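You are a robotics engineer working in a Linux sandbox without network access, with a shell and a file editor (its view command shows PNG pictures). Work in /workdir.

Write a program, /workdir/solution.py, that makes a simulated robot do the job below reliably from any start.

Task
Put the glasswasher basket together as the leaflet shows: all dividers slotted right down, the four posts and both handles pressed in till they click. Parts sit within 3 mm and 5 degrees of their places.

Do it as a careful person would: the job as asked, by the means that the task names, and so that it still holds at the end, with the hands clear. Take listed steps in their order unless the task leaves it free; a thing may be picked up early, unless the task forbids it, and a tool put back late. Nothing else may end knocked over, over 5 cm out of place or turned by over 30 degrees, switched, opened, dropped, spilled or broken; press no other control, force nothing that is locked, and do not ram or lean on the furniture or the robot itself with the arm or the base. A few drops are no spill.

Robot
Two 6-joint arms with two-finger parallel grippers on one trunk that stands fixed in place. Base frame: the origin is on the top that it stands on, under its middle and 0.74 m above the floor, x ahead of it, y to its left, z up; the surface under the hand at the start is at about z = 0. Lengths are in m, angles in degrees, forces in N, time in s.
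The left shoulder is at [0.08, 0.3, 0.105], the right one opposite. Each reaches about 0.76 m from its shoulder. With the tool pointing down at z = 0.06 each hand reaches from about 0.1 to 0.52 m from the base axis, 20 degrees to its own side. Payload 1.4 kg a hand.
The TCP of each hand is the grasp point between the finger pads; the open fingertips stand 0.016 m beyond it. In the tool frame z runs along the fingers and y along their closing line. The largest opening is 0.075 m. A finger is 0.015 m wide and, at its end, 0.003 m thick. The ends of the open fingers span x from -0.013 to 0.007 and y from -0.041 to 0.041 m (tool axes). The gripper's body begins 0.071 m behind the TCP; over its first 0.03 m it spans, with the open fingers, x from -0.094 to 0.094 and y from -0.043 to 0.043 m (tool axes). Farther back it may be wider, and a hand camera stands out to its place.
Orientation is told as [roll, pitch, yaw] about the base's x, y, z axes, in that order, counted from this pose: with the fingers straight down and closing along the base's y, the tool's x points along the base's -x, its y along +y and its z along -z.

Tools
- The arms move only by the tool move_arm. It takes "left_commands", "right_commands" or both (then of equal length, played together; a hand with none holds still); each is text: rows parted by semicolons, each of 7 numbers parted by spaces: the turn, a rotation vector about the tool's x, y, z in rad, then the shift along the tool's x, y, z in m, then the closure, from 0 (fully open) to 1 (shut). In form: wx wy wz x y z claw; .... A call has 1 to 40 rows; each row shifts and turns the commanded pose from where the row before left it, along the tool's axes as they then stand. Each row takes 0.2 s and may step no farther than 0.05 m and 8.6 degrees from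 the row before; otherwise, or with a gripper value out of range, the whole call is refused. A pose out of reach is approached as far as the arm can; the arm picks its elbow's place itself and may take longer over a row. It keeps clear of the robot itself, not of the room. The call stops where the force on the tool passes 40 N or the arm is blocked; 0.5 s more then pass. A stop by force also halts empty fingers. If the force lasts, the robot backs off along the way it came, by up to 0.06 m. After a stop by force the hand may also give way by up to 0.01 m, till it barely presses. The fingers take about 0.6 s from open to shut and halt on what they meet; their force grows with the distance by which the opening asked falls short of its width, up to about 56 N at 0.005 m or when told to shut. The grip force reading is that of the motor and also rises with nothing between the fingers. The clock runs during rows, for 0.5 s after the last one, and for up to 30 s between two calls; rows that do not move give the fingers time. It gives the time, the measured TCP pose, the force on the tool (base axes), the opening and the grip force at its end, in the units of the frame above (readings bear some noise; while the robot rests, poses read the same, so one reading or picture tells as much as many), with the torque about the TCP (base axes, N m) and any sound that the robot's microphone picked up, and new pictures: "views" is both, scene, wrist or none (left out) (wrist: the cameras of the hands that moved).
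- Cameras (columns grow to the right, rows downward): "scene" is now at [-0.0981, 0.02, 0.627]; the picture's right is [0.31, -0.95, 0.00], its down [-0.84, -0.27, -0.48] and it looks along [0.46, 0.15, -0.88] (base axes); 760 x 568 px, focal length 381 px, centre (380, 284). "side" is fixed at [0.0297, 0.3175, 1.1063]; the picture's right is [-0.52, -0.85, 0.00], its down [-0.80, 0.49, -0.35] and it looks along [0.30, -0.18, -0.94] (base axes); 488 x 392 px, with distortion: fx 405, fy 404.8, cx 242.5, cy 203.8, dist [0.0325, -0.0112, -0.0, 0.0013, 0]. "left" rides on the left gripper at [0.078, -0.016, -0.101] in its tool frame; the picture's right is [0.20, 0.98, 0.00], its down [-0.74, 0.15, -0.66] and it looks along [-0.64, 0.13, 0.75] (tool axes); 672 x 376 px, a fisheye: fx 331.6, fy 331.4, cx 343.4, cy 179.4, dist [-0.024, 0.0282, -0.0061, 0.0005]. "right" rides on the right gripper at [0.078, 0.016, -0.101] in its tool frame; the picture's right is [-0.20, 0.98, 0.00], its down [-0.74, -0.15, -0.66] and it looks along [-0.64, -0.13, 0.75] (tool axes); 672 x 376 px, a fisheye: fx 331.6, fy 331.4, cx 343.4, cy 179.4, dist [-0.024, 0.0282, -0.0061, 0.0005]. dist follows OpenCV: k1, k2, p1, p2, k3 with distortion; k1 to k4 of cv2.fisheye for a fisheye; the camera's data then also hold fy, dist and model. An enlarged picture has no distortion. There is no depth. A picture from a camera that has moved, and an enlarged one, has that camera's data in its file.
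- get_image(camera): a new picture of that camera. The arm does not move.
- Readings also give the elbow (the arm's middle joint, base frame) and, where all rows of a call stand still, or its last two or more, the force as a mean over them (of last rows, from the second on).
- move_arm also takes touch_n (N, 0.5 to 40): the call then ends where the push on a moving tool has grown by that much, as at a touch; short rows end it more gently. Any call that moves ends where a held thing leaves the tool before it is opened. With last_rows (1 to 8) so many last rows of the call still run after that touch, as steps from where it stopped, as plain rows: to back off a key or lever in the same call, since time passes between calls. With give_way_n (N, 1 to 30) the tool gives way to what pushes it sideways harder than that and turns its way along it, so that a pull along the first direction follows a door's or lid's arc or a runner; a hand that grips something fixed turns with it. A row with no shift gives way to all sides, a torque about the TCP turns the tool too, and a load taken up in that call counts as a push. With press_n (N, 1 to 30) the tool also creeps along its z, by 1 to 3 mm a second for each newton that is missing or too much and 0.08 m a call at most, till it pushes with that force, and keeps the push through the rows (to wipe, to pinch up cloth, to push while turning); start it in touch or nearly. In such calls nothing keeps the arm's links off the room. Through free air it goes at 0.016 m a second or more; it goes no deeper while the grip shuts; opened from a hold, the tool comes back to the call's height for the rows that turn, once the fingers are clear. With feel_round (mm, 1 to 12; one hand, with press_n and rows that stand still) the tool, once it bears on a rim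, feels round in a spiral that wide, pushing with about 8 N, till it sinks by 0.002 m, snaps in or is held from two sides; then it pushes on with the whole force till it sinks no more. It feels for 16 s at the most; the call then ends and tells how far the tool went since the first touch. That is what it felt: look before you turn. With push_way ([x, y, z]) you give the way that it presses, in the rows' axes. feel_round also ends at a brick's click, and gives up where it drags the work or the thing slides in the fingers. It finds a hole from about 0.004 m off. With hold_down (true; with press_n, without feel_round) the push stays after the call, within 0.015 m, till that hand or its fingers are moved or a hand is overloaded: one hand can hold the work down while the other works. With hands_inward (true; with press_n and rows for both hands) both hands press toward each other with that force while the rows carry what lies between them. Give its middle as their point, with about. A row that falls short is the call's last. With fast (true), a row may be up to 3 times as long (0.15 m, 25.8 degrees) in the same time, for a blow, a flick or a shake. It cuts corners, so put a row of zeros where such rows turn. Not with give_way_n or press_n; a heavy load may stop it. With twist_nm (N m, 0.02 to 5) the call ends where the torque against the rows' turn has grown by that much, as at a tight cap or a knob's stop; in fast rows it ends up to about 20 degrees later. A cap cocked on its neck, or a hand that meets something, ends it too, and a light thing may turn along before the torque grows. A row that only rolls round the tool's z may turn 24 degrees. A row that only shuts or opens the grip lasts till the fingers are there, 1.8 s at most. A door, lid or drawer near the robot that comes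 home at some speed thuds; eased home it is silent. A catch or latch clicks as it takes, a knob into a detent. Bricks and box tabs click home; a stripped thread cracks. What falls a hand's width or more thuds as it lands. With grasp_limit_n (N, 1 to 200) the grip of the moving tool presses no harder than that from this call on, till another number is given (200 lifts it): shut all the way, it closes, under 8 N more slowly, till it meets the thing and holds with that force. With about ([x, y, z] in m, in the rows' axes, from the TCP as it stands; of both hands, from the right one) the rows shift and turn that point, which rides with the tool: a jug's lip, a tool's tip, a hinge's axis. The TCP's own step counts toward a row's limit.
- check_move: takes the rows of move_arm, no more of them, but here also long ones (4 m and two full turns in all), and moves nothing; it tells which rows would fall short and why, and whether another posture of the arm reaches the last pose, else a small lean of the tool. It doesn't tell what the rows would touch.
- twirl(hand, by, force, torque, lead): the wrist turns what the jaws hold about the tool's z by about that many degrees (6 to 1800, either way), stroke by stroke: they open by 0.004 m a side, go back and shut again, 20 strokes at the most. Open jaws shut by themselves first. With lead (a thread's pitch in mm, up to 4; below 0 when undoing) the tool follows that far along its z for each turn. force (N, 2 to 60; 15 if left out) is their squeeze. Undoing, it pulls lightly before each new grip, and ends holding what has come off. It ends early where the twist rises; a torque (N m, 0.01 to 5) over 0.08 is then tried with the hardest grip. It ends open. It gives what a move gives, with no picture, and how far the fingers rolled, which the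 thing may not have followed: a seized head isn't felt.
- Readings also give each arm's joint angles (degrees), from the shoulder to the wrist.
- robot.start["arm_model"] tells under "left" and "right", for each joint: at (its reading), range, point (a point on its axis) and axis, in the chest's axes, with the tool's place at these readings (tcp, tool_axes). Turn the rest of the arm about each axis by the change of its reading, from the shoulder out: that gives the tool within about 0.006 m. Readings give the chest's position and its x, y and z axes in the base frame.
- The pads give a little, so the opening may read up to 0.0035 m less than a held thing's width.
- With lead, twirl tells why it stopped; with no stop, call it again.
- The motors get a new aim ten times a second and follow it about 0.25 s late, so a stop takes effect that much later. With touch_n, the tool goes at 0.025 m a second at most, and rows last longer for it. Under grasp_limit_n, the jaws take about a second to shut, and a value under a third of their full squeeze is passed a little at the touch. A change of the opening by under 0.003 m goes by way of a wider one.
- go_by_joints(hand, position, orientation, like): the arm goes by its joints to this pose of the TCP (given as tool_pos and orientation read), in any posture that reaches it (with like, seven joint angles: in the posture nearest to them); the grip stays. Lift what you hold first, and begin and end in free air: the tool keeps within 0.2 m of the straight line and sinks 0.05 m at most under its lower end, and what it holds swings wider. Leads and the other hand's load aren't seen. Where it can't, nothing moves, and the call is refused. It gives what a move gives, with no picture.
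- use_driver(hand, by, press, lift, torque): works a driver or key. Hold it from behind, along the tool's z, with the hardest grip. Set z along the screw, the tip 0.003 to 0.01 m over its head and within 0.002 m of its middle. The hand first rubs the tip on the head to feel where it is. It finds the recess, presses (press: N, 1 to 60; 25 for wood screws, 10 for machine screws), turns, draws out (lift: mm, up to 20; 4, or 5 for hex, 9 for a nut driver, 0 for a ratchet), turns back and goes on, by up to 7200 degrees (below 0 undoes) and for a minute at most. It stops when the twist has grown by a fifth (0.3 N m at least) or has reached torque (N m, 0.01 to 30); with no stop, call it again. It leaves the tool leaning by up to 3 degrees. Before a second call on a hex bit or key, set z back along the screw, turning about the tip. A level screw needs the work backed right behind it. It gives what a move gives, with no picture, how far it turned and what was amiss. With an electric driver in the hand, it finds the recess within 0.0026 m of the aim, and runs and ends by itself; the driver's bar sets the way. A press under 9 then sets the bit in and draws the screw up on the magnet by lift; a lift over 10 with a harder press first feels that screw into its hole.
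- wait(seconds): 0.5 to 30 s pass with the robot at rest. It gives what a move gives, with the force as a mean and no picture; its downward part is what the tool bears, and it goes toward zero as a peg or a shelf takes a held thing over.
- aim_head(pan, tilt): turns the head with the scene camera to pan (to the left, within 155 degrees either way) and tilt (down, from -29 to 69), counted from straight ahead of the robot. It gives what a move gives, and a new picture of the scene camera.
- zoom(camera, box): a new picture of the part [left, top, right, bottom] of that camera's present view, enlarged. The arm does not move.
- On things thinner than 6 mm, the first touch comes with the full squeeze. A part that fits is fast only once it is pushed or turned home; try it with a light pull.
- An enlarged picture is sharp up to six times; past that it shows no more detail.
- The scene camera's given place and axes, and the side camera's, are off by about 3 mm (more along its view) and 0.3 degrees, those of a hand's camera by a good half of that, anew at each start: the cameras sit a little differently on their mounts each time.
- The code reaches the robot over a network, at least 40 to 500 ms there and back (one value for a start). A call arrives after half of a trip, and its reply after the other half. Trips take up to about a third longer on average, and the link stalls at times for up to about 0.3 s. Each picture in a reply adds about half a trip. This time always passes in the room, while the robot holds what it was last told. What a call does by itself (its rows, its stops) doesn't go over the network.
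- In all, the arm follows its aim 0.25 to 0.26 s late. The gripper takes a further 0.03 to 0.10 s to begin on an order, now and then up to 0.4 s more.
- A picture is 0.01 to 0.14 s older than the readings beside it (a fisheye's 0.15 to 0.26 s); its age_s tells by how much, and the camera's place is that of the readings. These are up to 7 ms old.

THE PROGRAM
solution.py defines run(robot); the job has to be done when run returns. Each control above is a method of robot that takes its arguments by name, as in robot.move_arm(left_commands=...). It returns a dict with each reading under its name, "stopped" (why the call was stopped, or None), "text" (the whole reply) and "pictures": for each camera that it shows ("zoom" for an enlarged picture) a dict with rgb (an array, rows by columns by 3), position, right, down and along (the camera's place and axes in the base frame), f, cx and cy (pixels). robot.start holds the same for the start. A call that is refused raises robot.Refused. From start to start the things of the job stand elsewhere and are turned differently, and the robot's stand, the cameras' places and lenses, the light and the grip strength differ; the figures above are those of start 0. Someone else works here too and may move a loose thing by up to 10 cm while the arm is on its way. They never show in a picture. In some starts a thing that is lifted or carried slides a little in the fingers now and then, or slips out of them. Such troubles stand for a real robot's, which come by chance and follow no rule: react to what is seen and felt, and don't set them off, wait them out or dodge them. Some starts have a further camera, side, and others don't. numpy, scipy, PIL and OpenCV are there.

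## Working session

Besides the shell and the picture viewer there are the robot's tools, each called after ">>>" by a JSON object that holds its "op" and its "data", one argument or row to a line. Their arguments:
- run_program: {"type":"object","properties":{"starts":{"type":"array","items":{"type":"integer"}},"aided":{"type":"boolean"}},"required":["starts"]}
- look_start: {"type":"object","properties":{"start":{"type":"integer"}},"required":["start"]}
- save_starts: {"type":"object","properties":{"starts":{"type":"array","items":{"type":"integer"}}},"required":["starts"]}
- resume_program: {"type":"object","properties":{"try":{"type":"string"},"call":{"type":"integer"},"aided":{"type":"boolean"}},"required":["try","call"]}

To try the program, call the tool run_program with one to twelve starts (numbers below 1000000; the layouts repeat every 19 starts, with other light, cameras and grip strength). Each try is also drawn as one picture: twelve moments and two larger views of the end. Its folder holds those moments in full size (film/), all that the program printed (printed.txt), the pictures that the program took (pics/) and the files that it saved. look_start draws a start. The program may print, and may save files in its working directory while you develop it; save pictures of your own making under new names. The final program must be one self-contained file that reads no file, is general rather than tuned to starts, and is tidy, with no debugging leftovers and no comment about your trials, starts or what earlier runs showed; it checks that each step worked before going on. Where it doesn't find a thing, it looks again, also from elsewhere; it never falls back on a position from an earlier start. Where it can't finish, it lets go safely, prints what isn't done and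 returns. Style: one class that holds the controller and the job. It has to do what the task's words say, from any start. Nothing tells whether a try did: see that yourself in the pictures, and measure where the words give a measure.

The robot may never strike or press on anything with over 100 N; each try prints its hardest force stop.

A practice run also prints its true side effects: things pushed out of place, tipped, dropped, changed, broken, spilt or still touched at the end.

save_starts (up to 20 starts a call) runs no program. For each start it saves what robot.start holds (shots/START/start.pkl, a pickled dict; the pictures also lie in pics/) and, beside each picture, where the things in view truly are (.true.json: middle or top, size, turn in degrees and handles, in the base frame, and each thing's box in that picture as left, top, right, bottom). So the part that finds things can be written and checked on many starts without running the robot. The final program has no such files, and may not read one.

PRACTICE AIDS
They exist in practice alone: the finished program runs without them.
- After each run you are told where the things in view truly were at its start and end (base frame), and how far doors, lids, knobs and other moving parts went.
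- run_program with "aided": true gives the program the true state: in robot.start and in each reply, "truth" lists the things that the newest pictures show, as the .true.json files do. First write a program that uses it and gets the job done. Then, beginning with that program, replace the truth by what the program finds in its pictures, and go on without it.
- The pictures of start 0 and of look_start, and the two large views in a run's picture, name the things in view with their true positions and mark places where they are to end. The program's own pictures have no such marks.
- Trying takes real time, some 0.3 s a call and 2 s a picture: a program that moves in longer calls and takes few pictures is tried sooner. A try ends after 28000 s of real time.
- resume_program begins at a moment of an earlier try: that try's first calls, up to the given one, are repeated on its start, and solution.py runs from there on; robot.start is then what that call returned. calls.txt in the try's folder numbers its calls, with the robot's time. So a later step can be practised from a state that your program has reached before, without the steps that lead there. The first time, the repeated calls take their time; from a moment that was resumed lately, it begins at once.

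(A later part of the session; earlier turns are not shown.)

```bash
cd /workdir && cat src/e_job.py
```

```text
# ---------------------------------------------------------------- the job

FULL_OPENING = .075
HANDOVER_COST = 8


def raised(T, height):
    return pose(height * Z) @ T


def penalty(shortfall):
    return np.maximum(shortfall, 0) ** 2


class BasketAssembly:
    """The controller and the job.  A step that fails raises RuntimeError."""

    def __init__(self, robot):
        self.robot, self.state = robot, robot.start
        self.pictures = dict(robot.start['pictures'])
        self.gains = {name: white_balance(picture['rgb']) for name, picture in self.pictures.items()}
        self.arms = [arm_geometry(robot.start, side) for side in ('left', 'right')]
        for arm in self.arms:
            arm.command = self.reading(arm)
            arm.mount = inv(arm.command) @ camera_pose(self.pictures[arm.side])
            arm.opening, arm.load = FULL_OPENING, None
            arm.twist, arm.offset, arm.offsets = np.zeros(3), np.zeros(3), []
        self.levelling = pose()
        self.basket = None
        self.seated = []
        self.pans = [Record(pose=None, parts=list(rack)) for rack in RACKS]
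        self.fixtures = [(Record(boxes=np.array([(-.04, 0, .35, .07, .03, .35)])), pose())]
        self.pairings = {}

    # ------------------------------------------------------------ readings

    def reading(self, arm):
        angles = Rotation.from_euler('xyz', self.state[arm.side + '_orientation'], degrees=True)
        return pose(self.state[arm.side + '_tool_pos'], angles.as_rotvec()) @ HAND_DOWN

    def joints(self, arm):
        return np.radians(self.state[arm.side + '_joint angles'])[JOINTS]

    def tool(self, arm):
        return corrected(arm, self.reading(arm))

    def other(self, arm):
        return self.arms[arm is self.arms[0]]

    def eye(self):
        return apply(self.levelling, self.pictures['scene']['position'])

    def body(self, arm):
        hand = hand_balls(arm.sign, self.state[arm.side + '_gripper_width'])
        return np.vstack([link_balls(arm, self.joints(arm)), carried(self.tool(arm), hand)])

    def assembly(self):
        return [(BASKET, pose())] + self.seated

    def things(self):
        """All that stands on the table, as far as it is known."""
        things = list(self.fixtures)
        if self.basket is not None:
            things += placed(self.basket, self.assembly())
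        for pan in self.pans:
            if pan.pose is not None:
                things += placed(pan.pose, [(PAN, pose())] + pan.parts)
        return things

    def loads(self):
        return [(arm.load.kind, self.tool(arm) @ inv(arm.load.grip)) for arm in self.arms if arm.load]

    # ------------------------------------------------------------ moving

    def play(self, arm, commands, rest=2, **options):
        """Sends the hand through these poses, as read; tells why it stopped short, if it did."""
        commands = list(commands)
        commands += (commands[-1:] or [arm.command]) * rest
        closure = np.clip(1 - arm.opening / FULL_OPENING, 0, 1)
        while commands:
            rows = []
            for command in commands[:40]:
                step = inv(arm.command) @ command
                rows.append(' '.join(f'{value:.6f}' for value in (*turn_of(step), *step[:3, 3], closure)))
                arm.command = command
            commands = commands[40:]
            self.state = self.robot.move_arm(**{arm.side + '_commands': '; '.join(rows)}, **options)
            if self.state['stopped']:
                arm.command = self.reading(arm)
                return self.state['stopped']
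        return None

    def glide(self, arm, *commands, step=.012, **options):
        way = []
        for start, end in zip((arm.command,) + commands, commands):
            way += between(start, end, step)
        return self.play(arm, way, **options)

    def set_opening(self, arm, opening):
        arm.opening = opening
        self.play(arm, [], rest=4)
        return self.state[arm.side + '_gripper_width']

    def settle(self, arm, tool, tolerance=1.2 * MM):
        """Brings the hand to a nearby true pose, making up for the joints' friction."""
        target = corrected(arm, tool, -1)
        for _ in range(4):
            miss = inv(self.reading(arm)) @ target
            if max(np.linalg.norm(miss[:3, 3]), .1 * np.linalg.norm(turn_of(miss))) < tolerance:
                return True
            if self.glide(arm, arm.command @ miss) or self.lag(arm) > .016:
                break
        return np.linalg.norm(self.reading(arm)[:3, 3] - target[:3, 3]) < 3 * tolerance

    def lag(self, arm):
        return np.linalg.norm(arm.command[:3, 3] - self.reading(arm)[:3, 3])

    def route(self, arm, start, end):
        """Joint angles along a short way that keeps the hand and its load clear."""
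        things, neighbour = self.things(), self.body(self.other(arm))
        own = hand_balls(arm.sign, max(arm.opening, self.state[arm.side + '_gripper_width']))
        load = carried(inv(arm.load.grip), arm.load.kind.balls) if arm.load else own[:1]
        own = np.vstack([own, load])

        def dense(corners, count):
            share = np.linspace(0, 1, count, endpoint=False)[:, None]
            return np.vstack([a + share * (b - a) for a, b in zip(corners, corners[1:])] + [end])

        def judge(vias):
            q = dense([start, *vias, end], 9)
            tools, links = corrected(arm, tool_at(arm, q)), link_balls(arm, q)
            balls = np.concatenate([carried(tools, own), links[:, 7:]], 1)
            room = np.minimum(clearance(balls, things), gap(balls, neighbour) - .01)
            room = np.minimum(room, [gap(b, base[:7]) for b, base in zip(carried(tools, load), links)])
            steps = np.linalg.norm(np.diff(balls[:, ::6, :3], axis=0), axis=2).max(1)
            gone = np.r_[0, steps.cumsum()]
            wanted = np.minimum(.03, np.minimum(room[0] + .25 * gone, room[-1] + .25 * (gone[-1] - gone)))
            risk = penalty((wanted - room) / .005).max() + penalty(1 - slack(arm, q[1:-1])).max()
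            return gone[-1] + risk, risk, vias

        def drawn_back(q, height):
            for _ in range(3):
                slopes = jacobian(arm, q) * np.array([1, 1, 1, .2, .2, .2])[:, None]
                slopes[:, 3] *= q[3] < arm.limits[3, 1] - 8 * DEG
                q = q + slopes.T @ np.linalg.solve(slopes @ slopes.T + 1e-4 * np.eye(6), np.r_[Z, 0 * Z]) * height / 3
            return q

        best = judge([start + (end - start) / 3, end + (start - end) / 3])
        for a, b in product((.03, .07, .12), repeat=2):
            if best[1] > .1:
                best = min(best, judge([drawn_back(start, a), drawn_back(end, b)]), key=lambda way: way[0])
        random = np.random.default_rng(0)
        for attempt in range(250):
            if best[1] < .1 + attempt / 200:
                break
            change = random.normal(size=(2, 6)) * random.choice([3, 8, 20]) * DEG * (random.random((2, 6)) < .5)
            best = min(best, judge(best[2] + change), key=lambda way: way[0])
        if best[1] > 25:
            raise RuntimeError('no clear way for the ' + arm.side + ' arm')
        return dense([start, *best[2], end], 40)

    def travel(self, arm, tool):
        """Takes the hand through free air to a true pose."""
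        if arm.offsets:
            arm.offset = min(arm.offsets, key=lambda known: np.linalg.norm(known[0] - tool[:3, 3]))[1]
        target = corrected(arm, tool, -1)
        end = joints_for(arm, target)
        if slack(arm, end) < 0:
            raise RuntimeError('out of the ' + arm.side + " arm's reach")
        way = tool_at(arm, self.route(arm, self.joints(arm), end))
        steps = inv(way[:-1]) @ way[1:]
        length = np.r_[0, np.maximum(np.linalg.norm(steps[:, :3, 3], axis=1) / .03,
                                     np.linalg.norm(turn_of(steps), axis=1) / (6 * DEG)).cumsum()]
        rows = np.arange(int(length[-1]) + 4)
        pace = np.minimum(1, (np.minimum(rows, rows[::-1]) + 1) / 4).cumsum()
        marks = np.searchsorted(length, pace[:-1] / pace[-1] * length[-1])
        stop = self.glide(arm, *way[marks], target, step=.045)
        if stop:
            raise RuntimeError(stop)

    def park(self, arm):
        """Takes the arm out of the head camera's sight of the work."""
        place = arm.points[0] * (1, 1, 0) + (.24, .02 * arm.sign, .38)
        if np.linalg.norm(self.tool(arm)[:3, 3] - place) > .03:
            self.travel(arm, pose(place, -80 * DEG * Y) @ HAND_DOWN)

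    # ------------------------------------------------------------ looking

    def aim_head(self, pan, tilt):
        self.state = self.robot.aim_head(pan=float(pan), tilt=float(tilt))
        self.pictures['scene'] = self.state['pictures']['scene']
        return self.view('scene', self.pictures['scene'], self.levelling)

    def view(self, camera, picture, correction):
        image = cv2.GaussianBlur(picture['rgb'].astype(np.float32) * self.gains[camera], (0, 0), .8)
        return Record(image=image, pose=correction @ camera_pose(picture), focal=picture['f'],
                      centre=np.array([picture['cx'], picture['cy']]), things=[],
                      balls=np.vstack([self.body(arm) for arm in self.arms]))

    def scene_view(self, points=None):
        """The head camera's picture, enlarged round these points."""
        whole = self.view('scene', self.pictures['scene'], self.levelling)
        size = np.array(whole.image.shape[1::-1])
        pixels = np.array([0 * size, size]) if points is None else project(whole, points)[0]
        half = size / 2 * np.clip(((np.ptp(pixels, axis=0) + 24) / size).max(), 1 / 6, 1)
        middle = np.clip((pixels.min(0) + pixels.max(0)) / 2, half, size - half)
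        box = [int(value) for value in (*(middle - half), *(middle + half))]
        return self.view('scene', self.robot.zoom(camera='scene', box=box)['pictures']['zoom'], self.levelling)

    def wrist_view(self, arm):
        height, width = self.pictures[arm.side]['rgb'].shape[:2]
        box = [int(.18 * width), int(.2 * height), int(.82 * width), height]
        picture = self.robot.zoom(camera=arm.side, box=box)['pictures']['zoom']
        return self.view(arm.side, picture, self.tool(arm) @ inv(self.reading(arm)))

    def locate_hand(self, arm, view, group, where, turn=1, enough=.6, least=.3):
        """Learns where the hand truly is from its camera's view of a group with a known pose."""
        tool, reading = self.tool(arm), self.reading(arm)
        result = fit(group, [view], where, turn if arm.offsets else 3, 5, tool, enough, 14 if arm.offsets else 40)
        if result.quality < least:
            raise RuntimeError('the ' + arm.side + " hand's camera does not find its bearings")
        correction = where @ inv(result.pose)
        view.pose, tool = correction @ view.pose, correction @ tool
        wrist = link_poses(arm, self.joints(arm))[4, :3, :3]
        arm.twist, arm.offset = turn_of(tool @ inv(reading)) @ wrist, (tool - reading)[:3, 3]
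        arm.offsets = [known for known in arm.offsets if np.linalg.norm(known[0] - tool[:3, 3]) > .05]
        arm.offsets.append((tool[:3, 3], arm.offset))
        view.balls = np.vstack([self.body(each) for each in self.arms])
        return result

    def find_basket(self):
        """Searches the whole table for the basket; the first time, this also levels the camera."""
        view = self.scene_view()
        guesses = search([(BASKET, pose())], view)
        if self.basket is not None:
            guesses = [T for T in guesses if dot(T[:3, 0], self.basket[:3, 0]) > 0]
        for guess in guesses:
            view = self.scene_view(apply(guess, corners_of([(BASKET, pose())])))
            view.things = self.loads()
            result = fit(self.assembly(), [view], guess, (.4, .4, 2), 8, enough=.7, tries=12)
            if result.quality > .5:
                return result.pose
        return None

    def level_camera(self, seen):
        """Corrects the head camera's pose so that the basket stands flat on the table."""
        eye = self.eye()
        upright = pose(turn=np.cross(seen[:3, 2], Z))
        ray = upright[:3, :3] @ (seen[:3, 3] - eye)
        self.basket = upright @ seen
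        self.basket[:3, 3] = eye - ray * eye[2] / ray[2]
        self.levelling = self.basket @ inv(seen) @ self.levelling

    def check_basket(self, view):
        """Follows the basket in a scene view; tells whether it was found near its last place."""
        view.things = self.loads()
        level = pose(self.basket[:3, 3] * (1, 1, 0), turn_of(self.basket) * Z)
        result = fit(self.assembly(), [view], level, (.15, .15, 1), (4, 4, .5), enough=.6, tries=4)
        if result.quality > .45:
            self.basket = result.pose
        return result.quality > .45

    def find_pan(self, pan):
        """Measures where a pan stands by the parts in it, searching the table if need be."""
        def measure(guess):
            view = self.scene_view(apply(guess, corners_of(pan.parts)))
            view.things = placed(self.basket, self.assembly()) + self.loads()
            return fit(pan.parts, [view], guess, (.3, .3, 2), (6, 6, 1.5), enough=.5)

        result = None if pan.pose is None else measure(pan.pose)
        if result is None or result.quality < .4:
            view = self.scene_view()
            view.things = placed(self.basket, self.assembly())
            for guess in search(pan.parts, view):
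                result = measure(guess)
                if result.quality >= .4:
                    break
            else:
                raise RuntimeError('the ' + pan.parts[0][0].name + 's are not in sight')
        pan.pose = pose(result.pose[:3, 3] * (1, 1, 0), turn_of(result.pose) * Z)
        return result

    def sight_load(self, arm, turn=3, shift=4):
        """Measures the held part against the basket; gives its pose."""
        kind, guess = self.loads()[0]
        nearby = self.basket @ pose(np.clip(apply(inv(self.basket), guess[:3, 3]), -.1, .1) * (1, 1, 0) + .07 * Z)
        scene = self.scene_view(np.vstack([corners_of([(kind, guess)]),
                                           apply(nearby, np.array(rectangle(0, 0, .1, .06)) @ [X, Y])]))
        if not self.check_basket(scene):
            raise RuntimeError('the basket is not where it was')
        wrist = self.wrist_view(arm)
        wrist.things = self.loads()
        self.locate_hand(arm, wrist, self.assembly(), self.basket)
        scene.things = wrist.things = placed(self.basket, self.assembly())
        scene.balls = wrist.balls
        tool = self.tool(arm)
        guess = tool @ inv(arm.load.grip)
        result = fit([(kind, pose())], [scene, wrist], guess, (turn / 2, turn, turn / 2),
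                     (shift, 2, shift), tool, enough=.6, tries=16)
        if result.quality < .3:
            raise RuntimeError('the ' + kind.name + ' is not seen in the hand')
        T = result.pose
        if kind is POST:
            T = pose(T[:3, 3]) @ pose(turn=np.cross(guess[:3, 2], T[:3, 2])) @ pose(turn=turn_of(guess))
        arm.load.grip = inv(T) @ tool
        return T

    # ------------------------------------------------------------ planning

    def stance_costs(self, arm, tools, opening, away, things):
        """How awkward it is for the hand to work at each pose and to get away from it."""
        shape, tools = tools.shape[:-2], tools.reshape(-1, 4, 4)
        costs = np.full(len(tools), np.inf)
        stations = np.stack([tools, away(tools)], 1)
        q = joints_for(arm, corrected(arm, stations, -1))
        room = slack(arm, q).min(1)
        able = room > 3
        if able.any():
            balls = np.concatenate([carried(stations[able], hand_balls(arm.sign, opening)),
                                    link_balls(arm, q[able])[..., 7:, :]], 2)
            free = clearance(balls, things).min(1)
            costs[able] = np.where(free > 1.5 * MM, penalty((14 - room[able]) / 6)
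                                   + penalty((12 - free / MM) / 5), np.inf)
        return costs.reshape(shape)

    def fitting_costs(self, arm, kind, place, grips):
        """For each grip, the least cost of fitting the part, and the pose that it then has."""
        goals = self.basket @ place @ kind.turns
        tools = goals[:, None] @ grips
        costs = self.stance_costs(arm, tools, kind.thickness + .012,
                                  lambda T: raised(T, kind.entry + .02), self.things() + [(kind, goals[0])])
        hand, eye = hand_balls(arm.sign, kind.thickness), self.eye()
        for i, j in np.argwhere(np.isfinite(costs)):
            tool = raised(tools[i, j], kind.entry)
            balls = np.vstack([carried(tool, hand), link_balls(arm, joints_for(arm, tool))])
            costs[i, j] += 4 * hidden(apply(raised(goals[i], kind.entry), kind.spots), eye, balls=balls).mean()
        tilt = np.arccos(np.clip(-grips[:, 2, 2], -1, 1)) / DEG
        costs += (grips[:, 0, 3] / .04) ** 2 + ((tilt - 20) / 25) ** 2
        return costs.min(0), goals[costs.argmin(0)]

    def pairing_costs(self, kind, grips):
        """How tight it is for a second hand to take each grip while the first has one of these."""
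        taker = carried(kind.turns[:, None] @ kind.grips, hand_balls(-1, kind.thickness + .022))
        room = np.array([gap(taker, carried(grip, hand_balls(1, kind.thickness + .014))) for grip in grips])
        return np.where(room > .008, HANDOVER_COST + penalty((20 - room / MM) / 6), np.inf)

    def onward_costs(self, kind, place):
        """For each arm and grip, the least cost of getting the part into its place from there."""
        if kind.name not in self.pairings:
            self.pairings[kind.name] = self.pairing_costs(kind, kind.grips).min(1)
        costs = np.array([self.fitting_costs(arm, kind, place, kind.grips)[0] for arm in self.arms])
        for _ in range(2):
            costs = np.minimum(costs, (self.pairings[kind.name] + costs[::-1, None]).min(2))
        return costs

    def plan_fetch(self, kind, place, pan):
        """The arm, the part and the grip with which fetching and fitting it is easiest."""
        onward, things, plans = self.onward_costs(kind, place), self.things(), []
        for (arm, further), item in product(zip(self.arms, onward), pan.parts):
            if item[0] is kind:
                parts = pan.pose @ item[1] @ kind.turns
                costs = further + self.stance_costs(arm, parts[:, None] @ kind.grips, kind.thickness + .016,
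                                                    lambda T: raised(T, .045), things)
                costs += (kind.grips[:, 0, 3] / .1) ** 2
                i, j = np.unravel_index(costs.argmin(), costs.shape)
                plans.append(Record(cost=costs[i, j], arm=arm, item=item, turn=kind.turns[i], grip=kind.grips[j]))
        plan = min(plans, key=lambda plan: plan.cost)
        if not np.isfinite(plan.cost):
            raise RuntimeError('no way to bring a ' + kind.name + ' to its place')
        return plan

    def plan_handover(self, giver, place):
        """The other hand's grip, and the part's pose in the air, for passing it on."""
        kind, taker = giver.load.kind, self.other(giver)
        costs = self.pairing_costs(kind, [giver.load.grip])[0]
        costs += self.onward_costs(kind, place)[int(taker is self.arms[1])]
        things = self.things()
        for index in np.argsort(costs, axis=None)[:40]:
            i, j = np.unravel_index(index, costs.shape)
            if not np.isfinite(costs[i, j]):
                break
            grip = kind.turns[i] @ kind.grips[j]
            down = unit(grip[:3, 2] + giver.load.grip[:3, 2])
            across = unit(np.cross(down, grip[:3, 2]))
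            middle = frame((grip + giver.load.grip)[:3, 3] / 2, [np.cross(across, -down), across, -down])
            parts = np.array([flat(x, y, z, yaw) @ pose(turn=lean * DEG * X) for x, y, z, yaw, lean in product(
                (260, 320, 380), (-80, 0, 80), (210, 250), range(0, 360, 30), (-30, -15, 0, 15, 30))]) @ inv(middle)
            meeting = sum(self.stance_costs(arm, parts @ hold, kind.thickness + .022,
                                            lambda T: T @ pose(-.05 * Z), things)
                          for arm, hold in ((giver, giver.load.grip), (taker, grip)))
            meeting += penalty((.04 - clearance(carried(parts, kind.balls), things)) / .01)
            meeting += np.abs(parts[:, :3, 1] @ Z) + 3 * np.linalg.norm(parts[:, :3, 3] - (.3, 0, .15), axis=1)
            for k in np.argsort(meeting)[:10]:
                if np.isfinite(meeting[k]):
                    first, second = (link_balls(arm, joints_for(arm, parts[k] @ hold))
                                     for arm, hold in ((giver, giver.load.grip), (taker, grip)))
                    if gap(first, second) > .015:
                        return parts[k], grip
        raise RuntimeError('no way to pass the ' + kind.name + ' to the other hand')
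```

```bash
cd /workdir && cat src/f_steps.py dev/debug.py build.sh show.sh
```

```text
    # ------------------------------------------------------------ steps

    def survey(self):
        """Finds the basket and the pans, and where the hands truly are."""
        unknown = (Record(boxes=np.array([(.4, 0, 0, .3, 1, .095)])), pose())
        self.fixtures.append(unknown)
        for arm in self.arms:
            self.park(arm)
        self.fixtures.pop()
        for pan in (0, 45, -45):
            self.aim_head(pan, 55)
            seen = self.find_basket()
            if seen is not None:
                self.aim_head(.7 * np.arctan2(seen[1, 3], seen[0, 3]) / DEG, 55)
                seen = self.find_basket()
            if seen is not None:
                break
        else:
            raise RuntimeError('the basket is not in sight')
        self.level_camera(seen)
        for pan in self.pans:
            self.find_pan(pan)
        self.fence_off_leaflet()
        for arm in self.arms:
            self.calibrate(arm)
            self.park(arm)

    def fence_off_leaflet(self):
        """The leaflet leans close behind the basket, between the pans."""
        middle = self.basket[:3, 3]
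        side = unit(self.pans[0].pose[:3, 3] - self.pans[1].pose[:3, 3])
        ahead = np.cross(side, Z) * np.sign(np.cross(side, Z) @ middle)
        depth = ((corners_of([(BASKET, self.basket)]) - middle) @ ahead).max() + .02
        foot = frame(middle + depth * ahead, [ahead, np.cross(Z, ahead), Z])
        self.fixtures.append((Record(boxes=np.array([(.05, 0, .14, .05, .21, .14)])),
                              foot @ pose(turn=18 * DEG * Y)))

    def calibrate(self, arm):
        middle = self.basket[:3, 3]
        toward = unit((middle - arm.points[0]) * (1, 1, 0))
        heading = pose(turn=np.arctan2(toward[1], toward[0]) * Z)
        choices = np.array(list(product((.08, .12, .16, .2), (10, 20, 30))))
        tools = np.array([pose(middle - short * toward + .16 * Z) @ heading @ pose(turn=-tilt * DEG * Y) @ HAND_DOWN
                          for short, tilt in choices])
        costs = self.stance_costs(arm, tools, FULL_OPENING, lambda T: raised(T, -.02), self.things())
        for index in np.argsort(costs + choices @ (10, .05))[:3]:
            self.travel(arm, tools[index])
            try:
                self.locate_hand(arm, self.wrist_view(arm), self.assembly(), self.basket, enough=.7, least=.5)
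                return
            except RuntimeError as trouble:
                print(trouble)
        raise RuntimeError('the ' + arm.side + ' hand cannot be located')

    def close_on(self, arm, kind, grip):
        width = self.set_opening(arm, 0)
        if not max(kind.thickness - .0045, .001) < width < kind.thickness + .003:
            raise RuntimeError('the fingers missed the ' + kind.name)
        arm.load = Record(kind=kind, grip=grip)

    def fetch(self, kind, place, pan):
        plan = self.plan_fetch(kind, place, pan)
        arm, tool = plan.arm, pan.pose @ plan.item[1] @ plan.turn @ plan.grip
        self.park(self.other(arm))
        arm.opening = max(kind.thickness + .016, .028)
        self.travel(arm, raised(tool, .045))
        for height in (.028, 0):
            view = self.wrist_view(arm)
            view.things = placed(self.basket, self.assembly())
            self.locate_hand(arm, view, pan.parts, pan.pose, turn=.7, enough=.5)
            self.settle(arm, raised(tool, height))
        self.close_on(arm, kind, plan.grip)
        pan.parts = [item for item in pan.parts if item is not plan.item]
        self.glide(arm, raised(arm.command, .048), step=.008)
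        return arm

    def hand_over(self, giver, place):
        kind, taker = giver.load.kind, self.other(giver)
        where, grip = self.plan_handover(giver, place)
        self.travel(giver, where @ giver.load.grip)
        where = self.sight_load(giver)
        taker.opening = kind.thickness + .024
        self.travel(taker, where @ grip @ pose(-.05 * Z))
        for short in (.028, 0):
            self.locate_hand(taker, self.wrist_view(taker), [(kind, pose())], where, turn=.5, enough=.5)
            self.settle(taker, where @ grip @ pose(-short * Z))
        self.close_on(taker, kind, grip)
        giver.load = None
        self.set_opening(giver, kind.thickness + .014)
        self.glide(giver, giver.command @ pose(-.05 * Z))
        self.park(giver)
        return taker

    def come_down(self, arm, command, sway):
        """Reaches a pose from above with every joint turning the same way each time."""
        above = raised(command, .018)
        aside = tool_at(arm, joints_for(arm, above) + sway)
        self.glide(arm, raised(arm.command, .015), *([aside] * 2 if np.isfinite(sway).all() else []),
                   above, above, raised(command, .004), command, step=.008, rest=3)

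    def align(self, arm, local):
        """Brings the held part close over its place."""
        kind = arm.load.kind
        ends = np.array(kind.pins or [side * kind.boxes[0, 3] * X for side in SIGNS])
        tolerance = .45 * MM if kind.pins else 1.2 * MM
        q = joints_for(arm, arm.command)
        rise = q - joints_for(arm, raised(arm.command, -.018))
        sway = np.sign(rise) * np.maximum(np.array([1.2, 2, 2, 2, 2, 2.5]) * DEG - np.abs(rise), 0)
        self.sight_load(arm)
        lag = pose()
        for attempt in range(7):
            hover = raised(self.basket @ local, kind.entry + (.003 if attempt else .006))
            self.come_down(arm, corrected(arm, hover @ arm.load.grip, -1) @ lag, sway)
            lag = inv(self.reading(arm)) @ arm.command
            seen = inv(self.basket @ local) @ self.sight_load(arm, 1, 2)
            miss = np.linalg.norm((apply(seen, ends) - ends)[:, :2], axis=1).max()
            lean = np.linalg.norm(seen[:2, 2]) / DEG
            self.note('align', attempt, apply(seen, ends) - ends - kind.entry * Z, lean)
            if miss < tolerance * (1 + attempt / 6) and lean < 1 + attempt / 6:
                return

    def note(self, *values):
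        pass

    def height(self, arm, local):
        return (self.tool(arm) @ inv(arm.load.grip) - self.basket @ local)[2, 3]

    def insert(self, arm, local):
        kind = arm.load.kind
        for attempt in range(3):
            self.align(arm, local)
            self.glide(arm, raised(arm.command, kind.entry - .01 - self.height(arm, local)), step=.003)
            self.note('entered', self.height(arm, local))
            if self.height(arm, local) < kind.entry - .005:
                break
            self.glide(arm, raised(arm.command, .025))
        else:
            raise RuntimeError('the ' + kind.name + ' does not enter')
        if not kind.pins:
            self.glide(arm, raised(arm.command, -self.height(arm, local) + .01), step=.005, touch_n=15)
        for _ in range(12 if kind.pins else 4):
            stop = self.glide(arm, raised(arm.command, -.005), step=.003)
            self.note('press', self.height(arm, local), self.lag(arm))
            if stop or 'click' in self.state['text']:
                break

    def release(self, arm):
        kind = arm.load.kind
        self.glide(arm, self.reading(arm))
        arm.load = None
        self.set_opening(arm, kind.thickness + .012)
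        self.glide(arm, raised(arm.command, .04))

    def inspect(self, kind, place):
        goal = self.basket @ place
        view = self.scene_view(corners_of([(BASKET, self.basket), (kind, goal)]))
        self.check_basket(view)
        view.things = placed(self.basket, self.assembly())
        goal = self.basket @ place
        result = fit([(kind, pose())], [view], goal, (1, 2, .3), (.7, .3, 6), enough=.6)
        self.note('inspect', kind.name, result.state[:3] / DEG, result.state[3:] / MM, result.quality)

    def install(self, kind, place):
        pan = next(pan for pan in self.pans if any(each is kind for each, _ in pan.parts))
        self.find_pan(pan)
        arm = self.fetch(kind, place, pan)
        for _ in range(3):
            costs, goals = self.fitting_costs(arm, kind, place, arm.load.grip[None])
            if costs[0] < HANDOVER_COST + self.onward_costs(kind, place)[int(arm is self.arms[0])].min() + 3:
                break
            arm = self.hand_over(arm, place)
        local = inv(self.basket) @ goals[0]
        self.travel(arm, raised(goals[0], kind.entry + .02) @ arm.load.grip)
        self.insert(arm, local)
        self.release(arm)
        self.seated.append((kind, place))
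        self.park(arm)
        self.seated.pop()
        self.inspect(kind, place)
        self.seated.append((kind, place))

    def run(self):
        self.survey()
        for kind, places in STEPS:
            pan = next(pan for pan in self.pans if any(each is kind for each, _ in pan.parts))
            for place in sorted(places, key=lambda T: -np.linalg.norm((self.basket @ T - pan.pose)[:3, 3])):
                self.install(kind, place)


def run(robot):
    BasketAssembly(robot).run()


# ================================================================ debug
import time, pickle, traceback, os, sys
np.set_printoptions(precision=2, suppress=True, linewidth=220)
LOG = open('log.txt', 'w', buffering=1)
def say(*a): print(*a, file=LOG)
def overlay(view, m, T):
    im = cv2.resize(np.uint8(np.clip(view.image[:, :, ::-1], 0, 255)), None, fx=1.5, fy=1.5, interpolation=cv2.INTER_CUBIC)
    for u, f, e in zip(project(view, apply(T, m.points))[0], m.found, m.error):
        if np.abs(u).max() < 5000:
            cv2.circle(im, tuple(int(a) for a in ((u + .5) * 1.5 - .5) * 16), 18, (0, 255, 0) if f and abs(e) < 1 else (0, 255, 255) if f else (255, 0, 255), -1, cv2.LINE_AA, 4)
    return im
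_fit, COUNT = fit, [0]
os.makedirs('fits', exist_ok=True)
def fit(group, views, guess, turn, shift, axes=None, enough=.6, tries=8):
    t = time.process_time(); r = _fit(group, views, guess, turn, shift, axes, enough, tries); COUNT[0] += 1
    say('   fit %d %s q=%.2f seen %s qs %s turn %s shift %s cpu %.2f' % (COUNT[0], group[0][0].name, r.quality, r.seen, r.qualities, r.state[:3] / DEG, r.state[3:] / MM, time.process_time() - t))
    for i, (v, m) in enumerate(zip(views, r.matches)): cv2.imwrite('fits/%03d_%d.jpg' % (COUNT[0], i), overlay(v, m, r.pose), [1, 80])
    names = lambda g: [(getattr(k, 'name', None), T) for k, T in g]
    pickle.dump(dict(group=names(group), guess=guess, turn=turn, shift=shift, axes=axes, enough=enough, tries=tries, result=r.pose, quality=r.quality,
        views=[dict(call=v.call, gain=v.gain, pose=v.pose, focal=v.focal, centre=v.centre, things=names(v.things), balls=v.balls) for v in views]), open('fits/%03d.pkl' % COUNT[0], 'wb'))
    return r
class Spy:
    def __init__(s, robot): s.robot = robot; s.start = robot.start; s.Refused = robot.Refused; s.n = 0; s.pics = 0
    def __getattr__(s, name):
        def call(**k):
            r = getattr(s.robot, name)(**k); s.n += 1; s.last = r; return r
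        return call
def desc(g): return '(%d,%d,%d)' % (round(g[0, 3] * 1e3), round(g[2, 3] * 1e3), round(np.degrees(np.arccos(min(1, -g[2, 2])))))
class Debug(BasketAssembly):
    def __init__(s, robot): super().__init__(Spy(robot)); s.moves = []
    def note(s, *v): say(' *', *[np.round(a * 1e3, 1).tolist() if isinstance(a, np.ndarray) and v[0] == 'align' else round(float(a), 4) if isinstance(a, float) else a for a in v])
    def view(s, camera, picture, correction):
        v = super().view(camera, picture, correction); v.call = s.robot.n; v.gain = s.gains[camera]; return v
    def play(s, arm, commands, rest=2, **o):
        commands = list(commands); want = commands[-1] if commands else arm.command
        stop = super().play(arm, commands, rest, **o); st = s.state; M = s.reading(arm); h = arm.side
        extra = [l for l in st['text'].split('\n') if not l.startswith(('left', 'right', 'chest', 'head', 'time_s'))]
        say('  #%d %s t=%.0f n=%d p %s lag %s %s F %s w %.4f q %s' % (s.robot.n, h[0], st['time_s'], len(commands), M[:3, 3] * 1e3, (want - M)[:3, 3] * 1e3, turn_of(want @ inv(M)) / DEG, st[h + '_force'], st[h + '_gripper_width'], np.round(s.joints(arm) / DEG)), o or '', extra or '')
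        s.moves.append((s.robot.n, h, want, {k: v for k, v in st.items() if k != 'pictures'}))
        return stop
def traced(name):
    def f(s, *a, **k):
        say(name, '#%d' % s.robot.n, *[getattr(x, 'name', getattr(x, 'side', '')) or (x[:3, 3] * 1e3 if isinstance(x, np.ndarray) and x.shape == (4, 4) else '') for x in a]); t = time.process_time()
        if name in ('install', 'align', 'insert', 'hand_over'): s.snapshot()
        r = getattr(BasketAssembly, name)(s, *a, **k)
        if name == 'plan_fetch': say('  plan', r.arm.side, desc(r.grip), 'cost %.1f' % r.cost, r.item[1][:3, 3] * 1e3, 'cpu %.1f' % (time.process_time() - t))
        if name == 'plan_handover': say('  plan', r[0][:3, 3], desc(r[1]), 'cpu %.1f' % (time.process_time() - t))
        if name == 'locate_hand': say('  hand', a[0].twist / DEG, a[0].offset * 1e3)
        if name == 'route': say('  route cpu %.1f' % (time.process_time() - t))
        return r
    return f
for _n in 'survey install fetch plan_fetch plan_handover hand_over align insert release inspect park locate_hand route calibrate recover'.split():
    if hasattr(BasketAssembly, _n): setattr(Debug, _n, traced(_n))
KINDS = {k.name: k for k in (BASKET, LONG, CROSS, HANDLE, POST)}
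class _P(pickle.Pickler):
    def persistent_id(s, o): return o.name if any(o is k for k in KINDS.values()) else None
class _U(pickle.Unpickler):
    def persistent_load(s, n): return KINDS[n]
def snapshot(s):
    d = {k: v for k, v in s.__dict__.items() if k not in ('robot', 'moves', 'state', 'pictures', 'pairings')}
    d['pictures'] = {c: {**p, 'rgb': p['rgb'].shape} for c, p in s.pictures.items()}
    _P(open('fits/state%04d.pkl' % s.robot.n, 'wb')).dump(d)
def restore(robot, run, call):
    s = Debug.__new__(Debug); s.__dict__.update(_U(open('/workdir/runs/%s/fits/state%04d.pkl' % (run, call), 'rb')).load())
    for p in s.pictures.values(): p['rgb'] = np.zeros(p['rgb'], np.uint8)
    s.robot = Spy(robot); s.robot.n = call; s.moves = []; s.pairings = {}; s.state = s.robot.wait(seconds=.5); return s
Debug.snapshot = snapshot
def guarded(job, f):
    t = time.time()
    try: f()
    except Exception as e: say(traceback.format_exc()); print('ERR', repr(e)[:200])
    say('cpu %.0f real %.0f' % (time.process_time(), time.time() - t)); print('seated', len(job.seated)); pickle.dump(job.moves, open('moves.pkl', 'wb'))
def run(robot):
    job = Debug(robot); guarded(job, job.run)
#!/bin/bash
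# build.sh [debug|final]: joins the sources into core.py and writes solution.py
cd /workdir; cat src/[a-z]_*.py > dev/core.py
if [ "$1" = final ]; then cp dev/core.py solution.py; elif [ -n "$1" ]; then cat dev/core.py dev/debug.py > solution.py; [ -f "dev/$1.py" ] && [ "$1" != debug ] && cat "dev/$1.py" >> solution.py; fi; true
#!/bin/bash
# show.sh log from-pattern count : compact log
grep -v -E '^(route|park|locate_hand|plan_fetch|fetch)|route cpu' $1 | sed -E 's/ +/ /g; s/\[ /[/g; s/ \]/]/g; s/ cpu [0-9.]+//' | cut -c1-${W:-190}
```

```bash
cd /workdir && ls runs runs/010_start3 runs/010_start3/film | head -80; ./show.sh runs/010_start3/log.txt | tail -120
```

```text
runs:
002_start16
004_start17
005_start17
006_start17
007_start17
008_start1
008_start12
008_start4
009_start17
010_start1
010_start17
010_start3

runs/010_start3:
calls.txt
film
film.png
fits
log.txt
moves.pkl
pics
printed.txt
solution.py

runs/010_start3/film:
00_0s.png
01_15s.png
02_44s.png
03_69s.png
04_95s.png
05_120s.png
06_168s.png
07_215s.png
08_268s.png
09_337s.png
10_423s.png
11_527s.png
 fit 107 basket q=0.63 seen [162 51 1 71 64 97 2] qs [0.89 0.76 0. 0.42 0.44 0.43 0.5] turn [-0.11 0.02 -0.04] shift [0.25 0.18 -0.33]
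 fit 108 basket q=0.77 seen [92 44 0 25 54 29 0] qs [0.95 0.7 0. 0.88 0.63 0.48 0.] turn [1.43 -1.63 -1.87] shift [1.36 2.25 2.2]
 hand [0.05 -1.59 -1.97] [-7.91 -8.04 4.33]
 fit 109 handle q=0.60 seen [89] qs [0.6] turn [0.31 -1.24 -0.66] shift [0.93 -0.68 -5.35]
 #241 l t=455 n=13 p [115.8 7.4 127.8] lag [0.15 -0.69 2.84] [-0.83 -0.31 -0.21] F [-0.3, -1.7, 1.0] w 0.0130 q [74. -16. 122. 41. 75. -19.] 
 fit 110 basket q=0.66 seen [162 58 0 55 74 85 3] qs [0.88 0.91 0. 0.4 0.49 0.41 0.] turn [-0.17 0.04 0.02] shift [-0.3 -0.07 -0.83]
 fit 111 basket q=0.69 seen [80 46 0 32 50 23 0] qs [0.86 0.57 0. 0.72 0.62 0.43 0.] turn [0.29 0.2 -0.12] shift [-0.18 -1.58 -3.23]
 hand [0.26 -1.88 -2.08] [-6.61 -10.11 1.69]
 fit 112 handle q=0.58 seen [86] qs [0.58] turn [-0.75 0.32 -0.15] shift [1.08 -0.4 -2.39]
 * align 0 [[-2.0, 0.1, 2.9], [-2.1, 1.8, 1.2]] 0.9633
 #244 l t=460 n=10 p [114.5 6.3 129.3] lag [0.57 -0.7 2.08] [-1.07 -0.38 -0.31] F [0.2, -2.8, 2.1] w 0.0130 q [73. -16. 122. 40. 74. -20.] 
 fit 113 basket q=0.65 seen [159 56 0 57 71 88 0] qs [0.87 0.8 0. 0.37 0.52 0.42 0.] turn [-0.16 0.05 0.01] shift [-0.01 0.01 -0.94]
 fit 114 basket q=0.69 seen [80 46 0 30 47 14 0] qs [0.84 0.54 0. 0.83 0.64 0.21 0.] turn [0.04 -0.1 -0.02] shift [0.17 0.73 0.14]
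 hand [0.33 -1.8 -2.11] [-7.34 -10.03 1.9]
 fit 115 handle q=0.60 seen [92] qs [0.6] turn [-0.38 0.03 0.39] shift [-0.28 -0.43 -0.13]
 * align 1 [[-0.2, -1.2, 4.7], [-0.2, -1.0, 4.1]] 0.5896
 #247 l t=465 n=11 p [117. 6.5 126.3] lag [-0.34 -0.95 3.69] [-0.8 -0.41 -0.19] F [0.8, -2.7, 0.6] w 0.0130 q [72. -16. 123. 40. 72. -20.] 
 fit 116 basket q=0.65 seen [160 55 1 62 74 91 0] qs [0.88 0.82 0. 0.4 0.54 0.44 0.] turn [-0.18 0.06 0.01] shift [-0.05 -0.02 -0.99]
 fit 117 basket q=0.71 seen [77 47 0 33 45 17 0] qs [0.91 0.49 0. 0.82 0.64 0.41 0.] turn [-0.01 -0.02 -0.04] shift [-0.43 -0.7 0.47]
 hand [0.33 -1.78 -2.14] [-6.54 -9.53 1.99]
 fit 118 handle q=0.65 seen [93] qs [0.65] turn [-0.2 0.18 0.1] shift [-0.31 -0.4 0.14]
 * align 2 [[-0.7, 1.6, 1.5], [-0.7, 1.4, 1.6]] 0.2804
 #250 l t=470 n=10 p [115.9 6.2 129.4] lag [-0.49 -1.22 1.91] [-1.07 -0.23 -0.03] F [1.3, -2.3, 0.9] w 0.0130 q [72. -16. 122. 41. 73. -20.] 
 fit 119 basket q=0.66 seen [163 52 0 64 69 91 0] qs [0.9 0.79 0. 0.45 0.45 0.45 0.] turn [-0.17 0.05 -0.01] shift [0.06 0. -0.88]
 fit 120 basket q=0.72 seen [81 51 0 33 48 18 0] qs [0.93 0.51 0. 0.85 0.65 0.39 0.] turn [0.03 0.01 0.1] shift [-0.21 -0.94 0.51]
 hand [0.36 -1.8 -2.05] [-5.53 -9.21 2.25]
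 fit 121 handle q=0.61 seen [93] qs [0.61] turn [0.1 -0.18 0.06] shift [0.1 0.03 0.16]
 * align 3 [[-0.9, 1.4, 5.0], [-0.9, 1.1, 4.8]] 0.1449
 #253 l t=474 n=11 p [115.7 6. 127.8] lag [-1.51 -1.52 1.83] [-0.89 -0.33 -0.03] F [1.4, -2.4, 0.4] w 0.0130 q [72. -16. 122. 40. 73. -20.] 
 fit 122 basket q=0.65 seen [163 52 0 65 69 91 0] qs [0.84 0.81 0. 0.48 0.55 0.44 0.] turn [-0.17 0.06 0.01] shift [-0.06 0.01 -0.99]
 fit 123 basket q=0.71 seen [82 48 0 31 45 18 0] qs [0.84 0.54 0. 0.84 0.67 0.44 0.] turn [0.02 0.03 0.] shift [-0.15 -0.05 -0.56]
 hand [0.37 -1.83 -2.04] [-5.52 -9.45 1.72]
 fit 124 handle q=0.64 seen [94] qs [0.64] turn [-0.1 0.19 -0.07] shift [0.04 -0.03 -0.17]
 * align 4 [[-0.4, 0.8, 2.6], [-0.4, 1.1, 2.7]] 0.0173
 #256 l t=479 n=10 p [114.3 5.4 129.2] lag [-1.12 -1.14 0.62] [-0.76 -0.29 0.07] F [1.9, -2.5, 0.5] w 0.0130 q [73. -16. 122. 40. 73. -20.] 
 fit 125 basket q=0.65 seen [160 54 0 61 69 90 0] qs [0.86 0.81 0. 0.44 0.52 0.43 0.] turn [-0.17 0.06 -0.] shift [-0. -0. -0.98]
 fit 126 basket q=0.68 seen [81 48 0 32 47 14 0] qs [0.83 0.5 0. 0.81 0.66 0.29 0.] turn [0.05 -0.06 0.03] shift [-0.06 0.06 0.18]
 hand [0.43 -1.79 -2.01] [-5.55 -9.28 1.82]
 fit 127 handle q=0.61 seen [93] qs [0.61] turn [-0.05 -0.27 0.09] shift [-0.12 0.27 0.19]
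 * align 5 [[0.7, 0.2, 3.8], [0.7, 0.0, 4.4]] 0.3699
 #259 l t=482 n=5 p [114.5 6.2 121.7] lag [-1.32 -1.94 -5.98] [-0.11 0.11 -0.2] F [1.4, -0.9, 3.8] w 0.0130 q [73. -17. 124. 38. 73. -20.] 
 * entered 0.0123
 #260 l t=484 n=3 p [115.5 4.7 138.1] lag [-2.32 -0.44 2.62] [0.11 0.24 -0.22] F [0.1, 1.3, -2.5] w 0.0130 q [73. -17. 121. 41. 73. -20.] 
align #260 left [176. 0. 56.]
 fit 128 basket q=0.64 seen [184 47 0 65 63 102 0] qs [0.86 0.79 0. 0.45 0.43 0.43 0.] turn [-0.1 0.01 -0.01] shift [0.2 0.06 -0.73]
 fit 129 basket q=0.73 seen [85 44 0 26 50 15 0] qs [0.87 0.59 0. 0.92 0.64 0.33 0.] turn [-0.06 0.08 0.09] shift [0.47 0.62 0.92]
 hand [0.35 -1.85 -1.92] [-6.13 -8.95 2.83]
 fit 130 handle q=0.61 seen [96] qs [0.61] turn [0.09 -0. 0.57] shift [-0.23 -0.3 0.3]
 #263 l t=488 n=10 p [115.8 7.4 133.5] lag [-0.46 -1.45 -3.02] [0.09 0.05 0.] F [-1.1, 0.5, 1.7] w 0.0130 q [72. -16. 121. 42. 72. -20.] 
 fit 131 basket q=0.62 seen [171 48 0 67 67 99 0] qs [0.87 0.71 0. 0.42 0.42 0.43 0.] turn [-0.11 0.01 -0.02] shift [0.11 0. -0.5]
 fit 132 basket q=0.74 seen [87 46 0 31 47 18 0] qs [0.9 0.59 0. 0.84 0.66 0.39 0.] turn [-0.19 0.04 -0.21] shift [0.42 1.1 0.]
 hand [0.16 -1.82 -2.13] [-7.26 -9.09 3.11]
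 fit 133 handle q=0.61 seen [97] qs [0.61] turn [0.01 0.02 -0.11] shift [0.2 -0.16 0.05]
 * align 0 [[-1.3, -0.8, 9.0], [-1.3, -1.1, 9.2]] 0.0882
 #266 l t=493 n=10 p [116.4 4.4 127.3] lag [-0.34 0.15 -2.73] [0.09 -0.05 0.05] F [-0.7, 0.4, 0.9] w 0.0130 q [72. -15. 122. 40. 73. -19.] 
 fit 134 basket q=0.67 seen [160 51 0 65 67 89 0] qs [0.88 0.82 0. 0.45 0.49 0.49 0.] turn [-0.18 0.04 0.03] shift [-0.2 -0.03 -0.78]
 fit 135 basket q=0.70 seen [83 47 0 31 47 18 0] qs [0.84 0.51 0. 0.84 0.68 0.39 0.] turn [0.12 0.04 0.06] shift [-0.42 -1.15 -0.97]
 hand [0.26 -1.9 -2.07] [-6.19 -9.55 2.08]
 fit 136 handle q=0.64 seen [91] qs [0.64] turn [-0.19 0.1 -0.31] shift [-0.08 0.21 -0.75]
 * align 1 [[1.4, 0.8, 2.4], [1.4, 1.6, 2.3]] 0.1026
 #269 l t=498 n=11 p [114.7 7.3 126.1] lag [0.24 -1.28 -1.23] [-0.33 -0.21 -0.19] F [0.0, 0.8, 0.3] w 0.0130 q [72. -16. 122. 40. 73. -20.] 
 fit 137 basket q=0.66 seen [158 57 0 61 73 89 2] qs [0.89 0.84 0. 0.43 0.48 0.47 0.5] turn [-0.16 0.07 -0.03] shift [0.01 0.01 -0.67]
 fit 138 basket q=0.69 seen [80 48 0 37 45 17 0] qs [0.82 0.5 0. 0.76 0.69 0.47 0.] turn [0.03 0. -0.08] shift [-0. -0.17 -0.3]
 hand [0.29 -1.91 -2.15] [-6.05 -9.76 1.84]
 fit 139 handle q=0.65 seen [86] qs [0.65] turn [0.01 0.16 -0.27] shift [0.17 0.01 -0.24]
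 * align 2 [[-2.0, -1.5, 2.1], [-2.0, -0.7, 1.1]] 0.6351
 #272 l t=502 n=11 p [115. 5.9 130.] lag [0.26 -1.3 -3.44] [0.01 -0.09 0.01] F [-0.4, 0.5, 1.2] w 0.0130 q [72. -16. 122. 40. 72. -20.] 
 fit 140 basket q=0.66 seen [162 53 0 63 70 93 0] qs [0.88 0.81 0. 0.48 0.5 0.43 0.] turn [-0.18 0.07 0.02] shift [-0.12 -0.03 -0.97]
 fit 141 basket q=0.69 seen [81 47 0 32 45 14 0] qs [0.8 0.55 0. 0.84 0.64 0.29 0.] turn [-0.02 -0.04 0.04] shift [-0.02 0.22 0.35]
 hand [0.28 -1.86 -2.11] [-6.23 -9.49 2.09]
 fit 142 handle q=0.62 seen [96] qs [0.62] turn [0.11 -0.04 0.1] shift [-0.11 -0.22 0.38]
 * align 3 [[0.3, 0.1, 4.8], [0.3, -0.5, 5.4]] 0.318
 #275 l t=506 n=6 p [115.2 5.6 122.6] lag [0.06 -1. -11.45] [0.34 0.11 -0.27] F [1.9, 1.7, 8.1] w 0.0130 q [73. -16. 124. 38. 73. -20.] 
 * entered 0.0139
 #276 l t=507 n=3 p [115.9 5.8 134.] lag [-0.64 -1.2 2.15] [0.02 -0.01 -0.15] F [-0.9, 2.3, -1.8] w 0.0130 q [72. -16. 121. 41. 72. -20.] 
align #276 left [176. 0. 56.]
 fit 143 basket q=0.66 seen [178 48 0 66 67 97 0] qs [0.87 0.81 0. 0.47 0.46 0.44 0.] turn [-0.14 0.04 -0.01] shift [0.08 0.06 -0.88]
 fit 144 basket q=0.70 seen [85 43 0 28 47 15 0] qs [0.82 0.56 0. 0.89 0.62 0.33 0.] turn [0.03 -0.02 0.11] shift [0.11 0.11 0.5]
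 hand [0.32 -1.84 -2.] [-6.29 -9.24 2.54]
 fit 145 handle q=0.67 seen [96] qs [0.67] turn [-0.1 0.03 0.18] shift [-0.22 -0.09 0.52]
 #279 l t=512 n=10 p [116.5 7.3 132.7] lag [-0.7 -1.21 -2.26] [-0.14 0.12 -0.15] F [0.0, -0.2, 1.1] w 0.0130 q [72. -16. 121. 41. 72. -20.] 
 fit 146 basket q=0.62 seen [172 48 0 67 68 100 0] qs [0.85 0.79 0. 0.39 0.38 0.46 0.] turn [-0.12 0.01 -0.01] shift [0.18 0.05 -0.58]
 fit 147 basket q=0.69 seen [86 49 0 34 48 18 0] qs [0.8 0.53 0. 0.82 0.65 0.39 0.] turn [-0.12 0.13 -0.16] shift [0.44 0.59 -0.03]
 hand [0.15 -1.92 -2.16] [-6.93 -9.5 2.8]
 fit 148 handle q=0.70 seen [94] qs [0.7] turn [0.04 0. -0.07] shift [0.33 0.27 -0.27]
 * align 0 [[-1.5, 0.2, 8.6], [-1.5, 0.2, 8.5]] 0.0589
 #282 l t=516 n=10 p [116.3 6.8 128.6] lag [-1.01 -1.96 -3.27] [-0.2 0.02 -0.13] F [-0.8, 0.1, 1.2] w 0.0130 q [72. -16. 122. 40. 72. -20.] 
 fit 149 basket q=0.67 seen [164 53 0 66 70 93 0] qs [0.88 0.81 0. 0.47 0.6 0.4 0.] turn [-0.16 0.03 0.01] shift [-0.14 -0.06 -0.85]
 fit 150 basket q=0.69 seen [81 50 0 33 47 18 0] qs [0.86 0.52 0. 0.82 0.64 0.33 0.] turn [0.05 -0.04 -0.03] shift [-0.21 -0.53 -0.61]
 hand [0.22 -1.9 -2.18] [-6.45 -9.81 2.19]
 fit 151 handle q=0.66 seen [94] qs [0.66] turn [0.01 0.06 -0.13] shift [0.18 0.1 -0.18]
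 * align 1 [[-1.0, 0.6, 3.7], [-1.0, 0.8, 3.3]] 0.204
 #285 l t=521 n=11 p [114.7 6.3 127.2] lag [-0.24 -2.22 -2.63] [0.09 0.08 -0.09] F [0.7, 0.3, 1.4] w 0.0130 q [72. -16. 123. 40. 72. -20.] 
 fit 152 basket q=0.69 seen [158 54 0 60 73 90 0] qs [0.9 0.89 0. 0.43 0.58 0.44 0.] turn [-0.16 0.05 -0.] shift [-0.08 0.01 -0.95]
 fit 153 basket q=0.70 seen [81 48 0 32 45 14 0] qs [0.84 0.52 0. 0.84 0.64 0.36 0.] turn [0.21 -0.08 0.21] shift [-0.4 -0.72 0.45]
 hand [0.44 -1.9 -1.97] [-5.64 -9.34 2.28]
 fit 154 handle q=0.57 seen [94] qs [0.57] turn [0.23 -0.05 0.24] shift [-0.02 0.14 0.42]
 * align 2 [[-0.3, 0.3, 1.8], [-0.3, 0.1, 2.3]] 0.2586
 #288 l t=524 n=5 p [115.2 5.8 122.3] lag [-0.74 -1.72 -9.94] [0.4 0.2 -0.11] F [1.4, 0.8, 7.4] w 0.0130 q [72. -16. 124. 38. 72. -20.] 
 * entered 0.0132
 #289 l t=526 n=3 p [116.2 5.8 135.2] lag [-1.74 -1.72 2.16] [0.19 0.15 -0.15] F [-0.3, 2.0, -2.0] w 0.0130 q [72. -16. 121. 41. 72. -20.] 
Traceback (most recent call last):
 File "solution.py", line 1261, in guarded
 try: f()
 ~^^
 File "solution.py", line 1185, in run
 self.install(kind, place)
 ~~~~~~~~~~~~^^^^^^^^^^^^^
 File "solution.py", line 1236, in f
 r = getattr(BasketAssembly, name)(s, *a, **k)
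 File "solution.py", line 1172, in install
 self.insert(arm, local)
 ~~~~~~~~~~~^^^^^^^^^^^^
 File "solution.py", line 1236, in f
 r = getattr(BasketAssembly, name)(s, *a, **k)
 File "solution.py", line 1136, in insert
 raise RuntimeError('the ' + kind.name + ' does not enter')
RuntimeError: the handle does not enter

cpu 18 real 880
```

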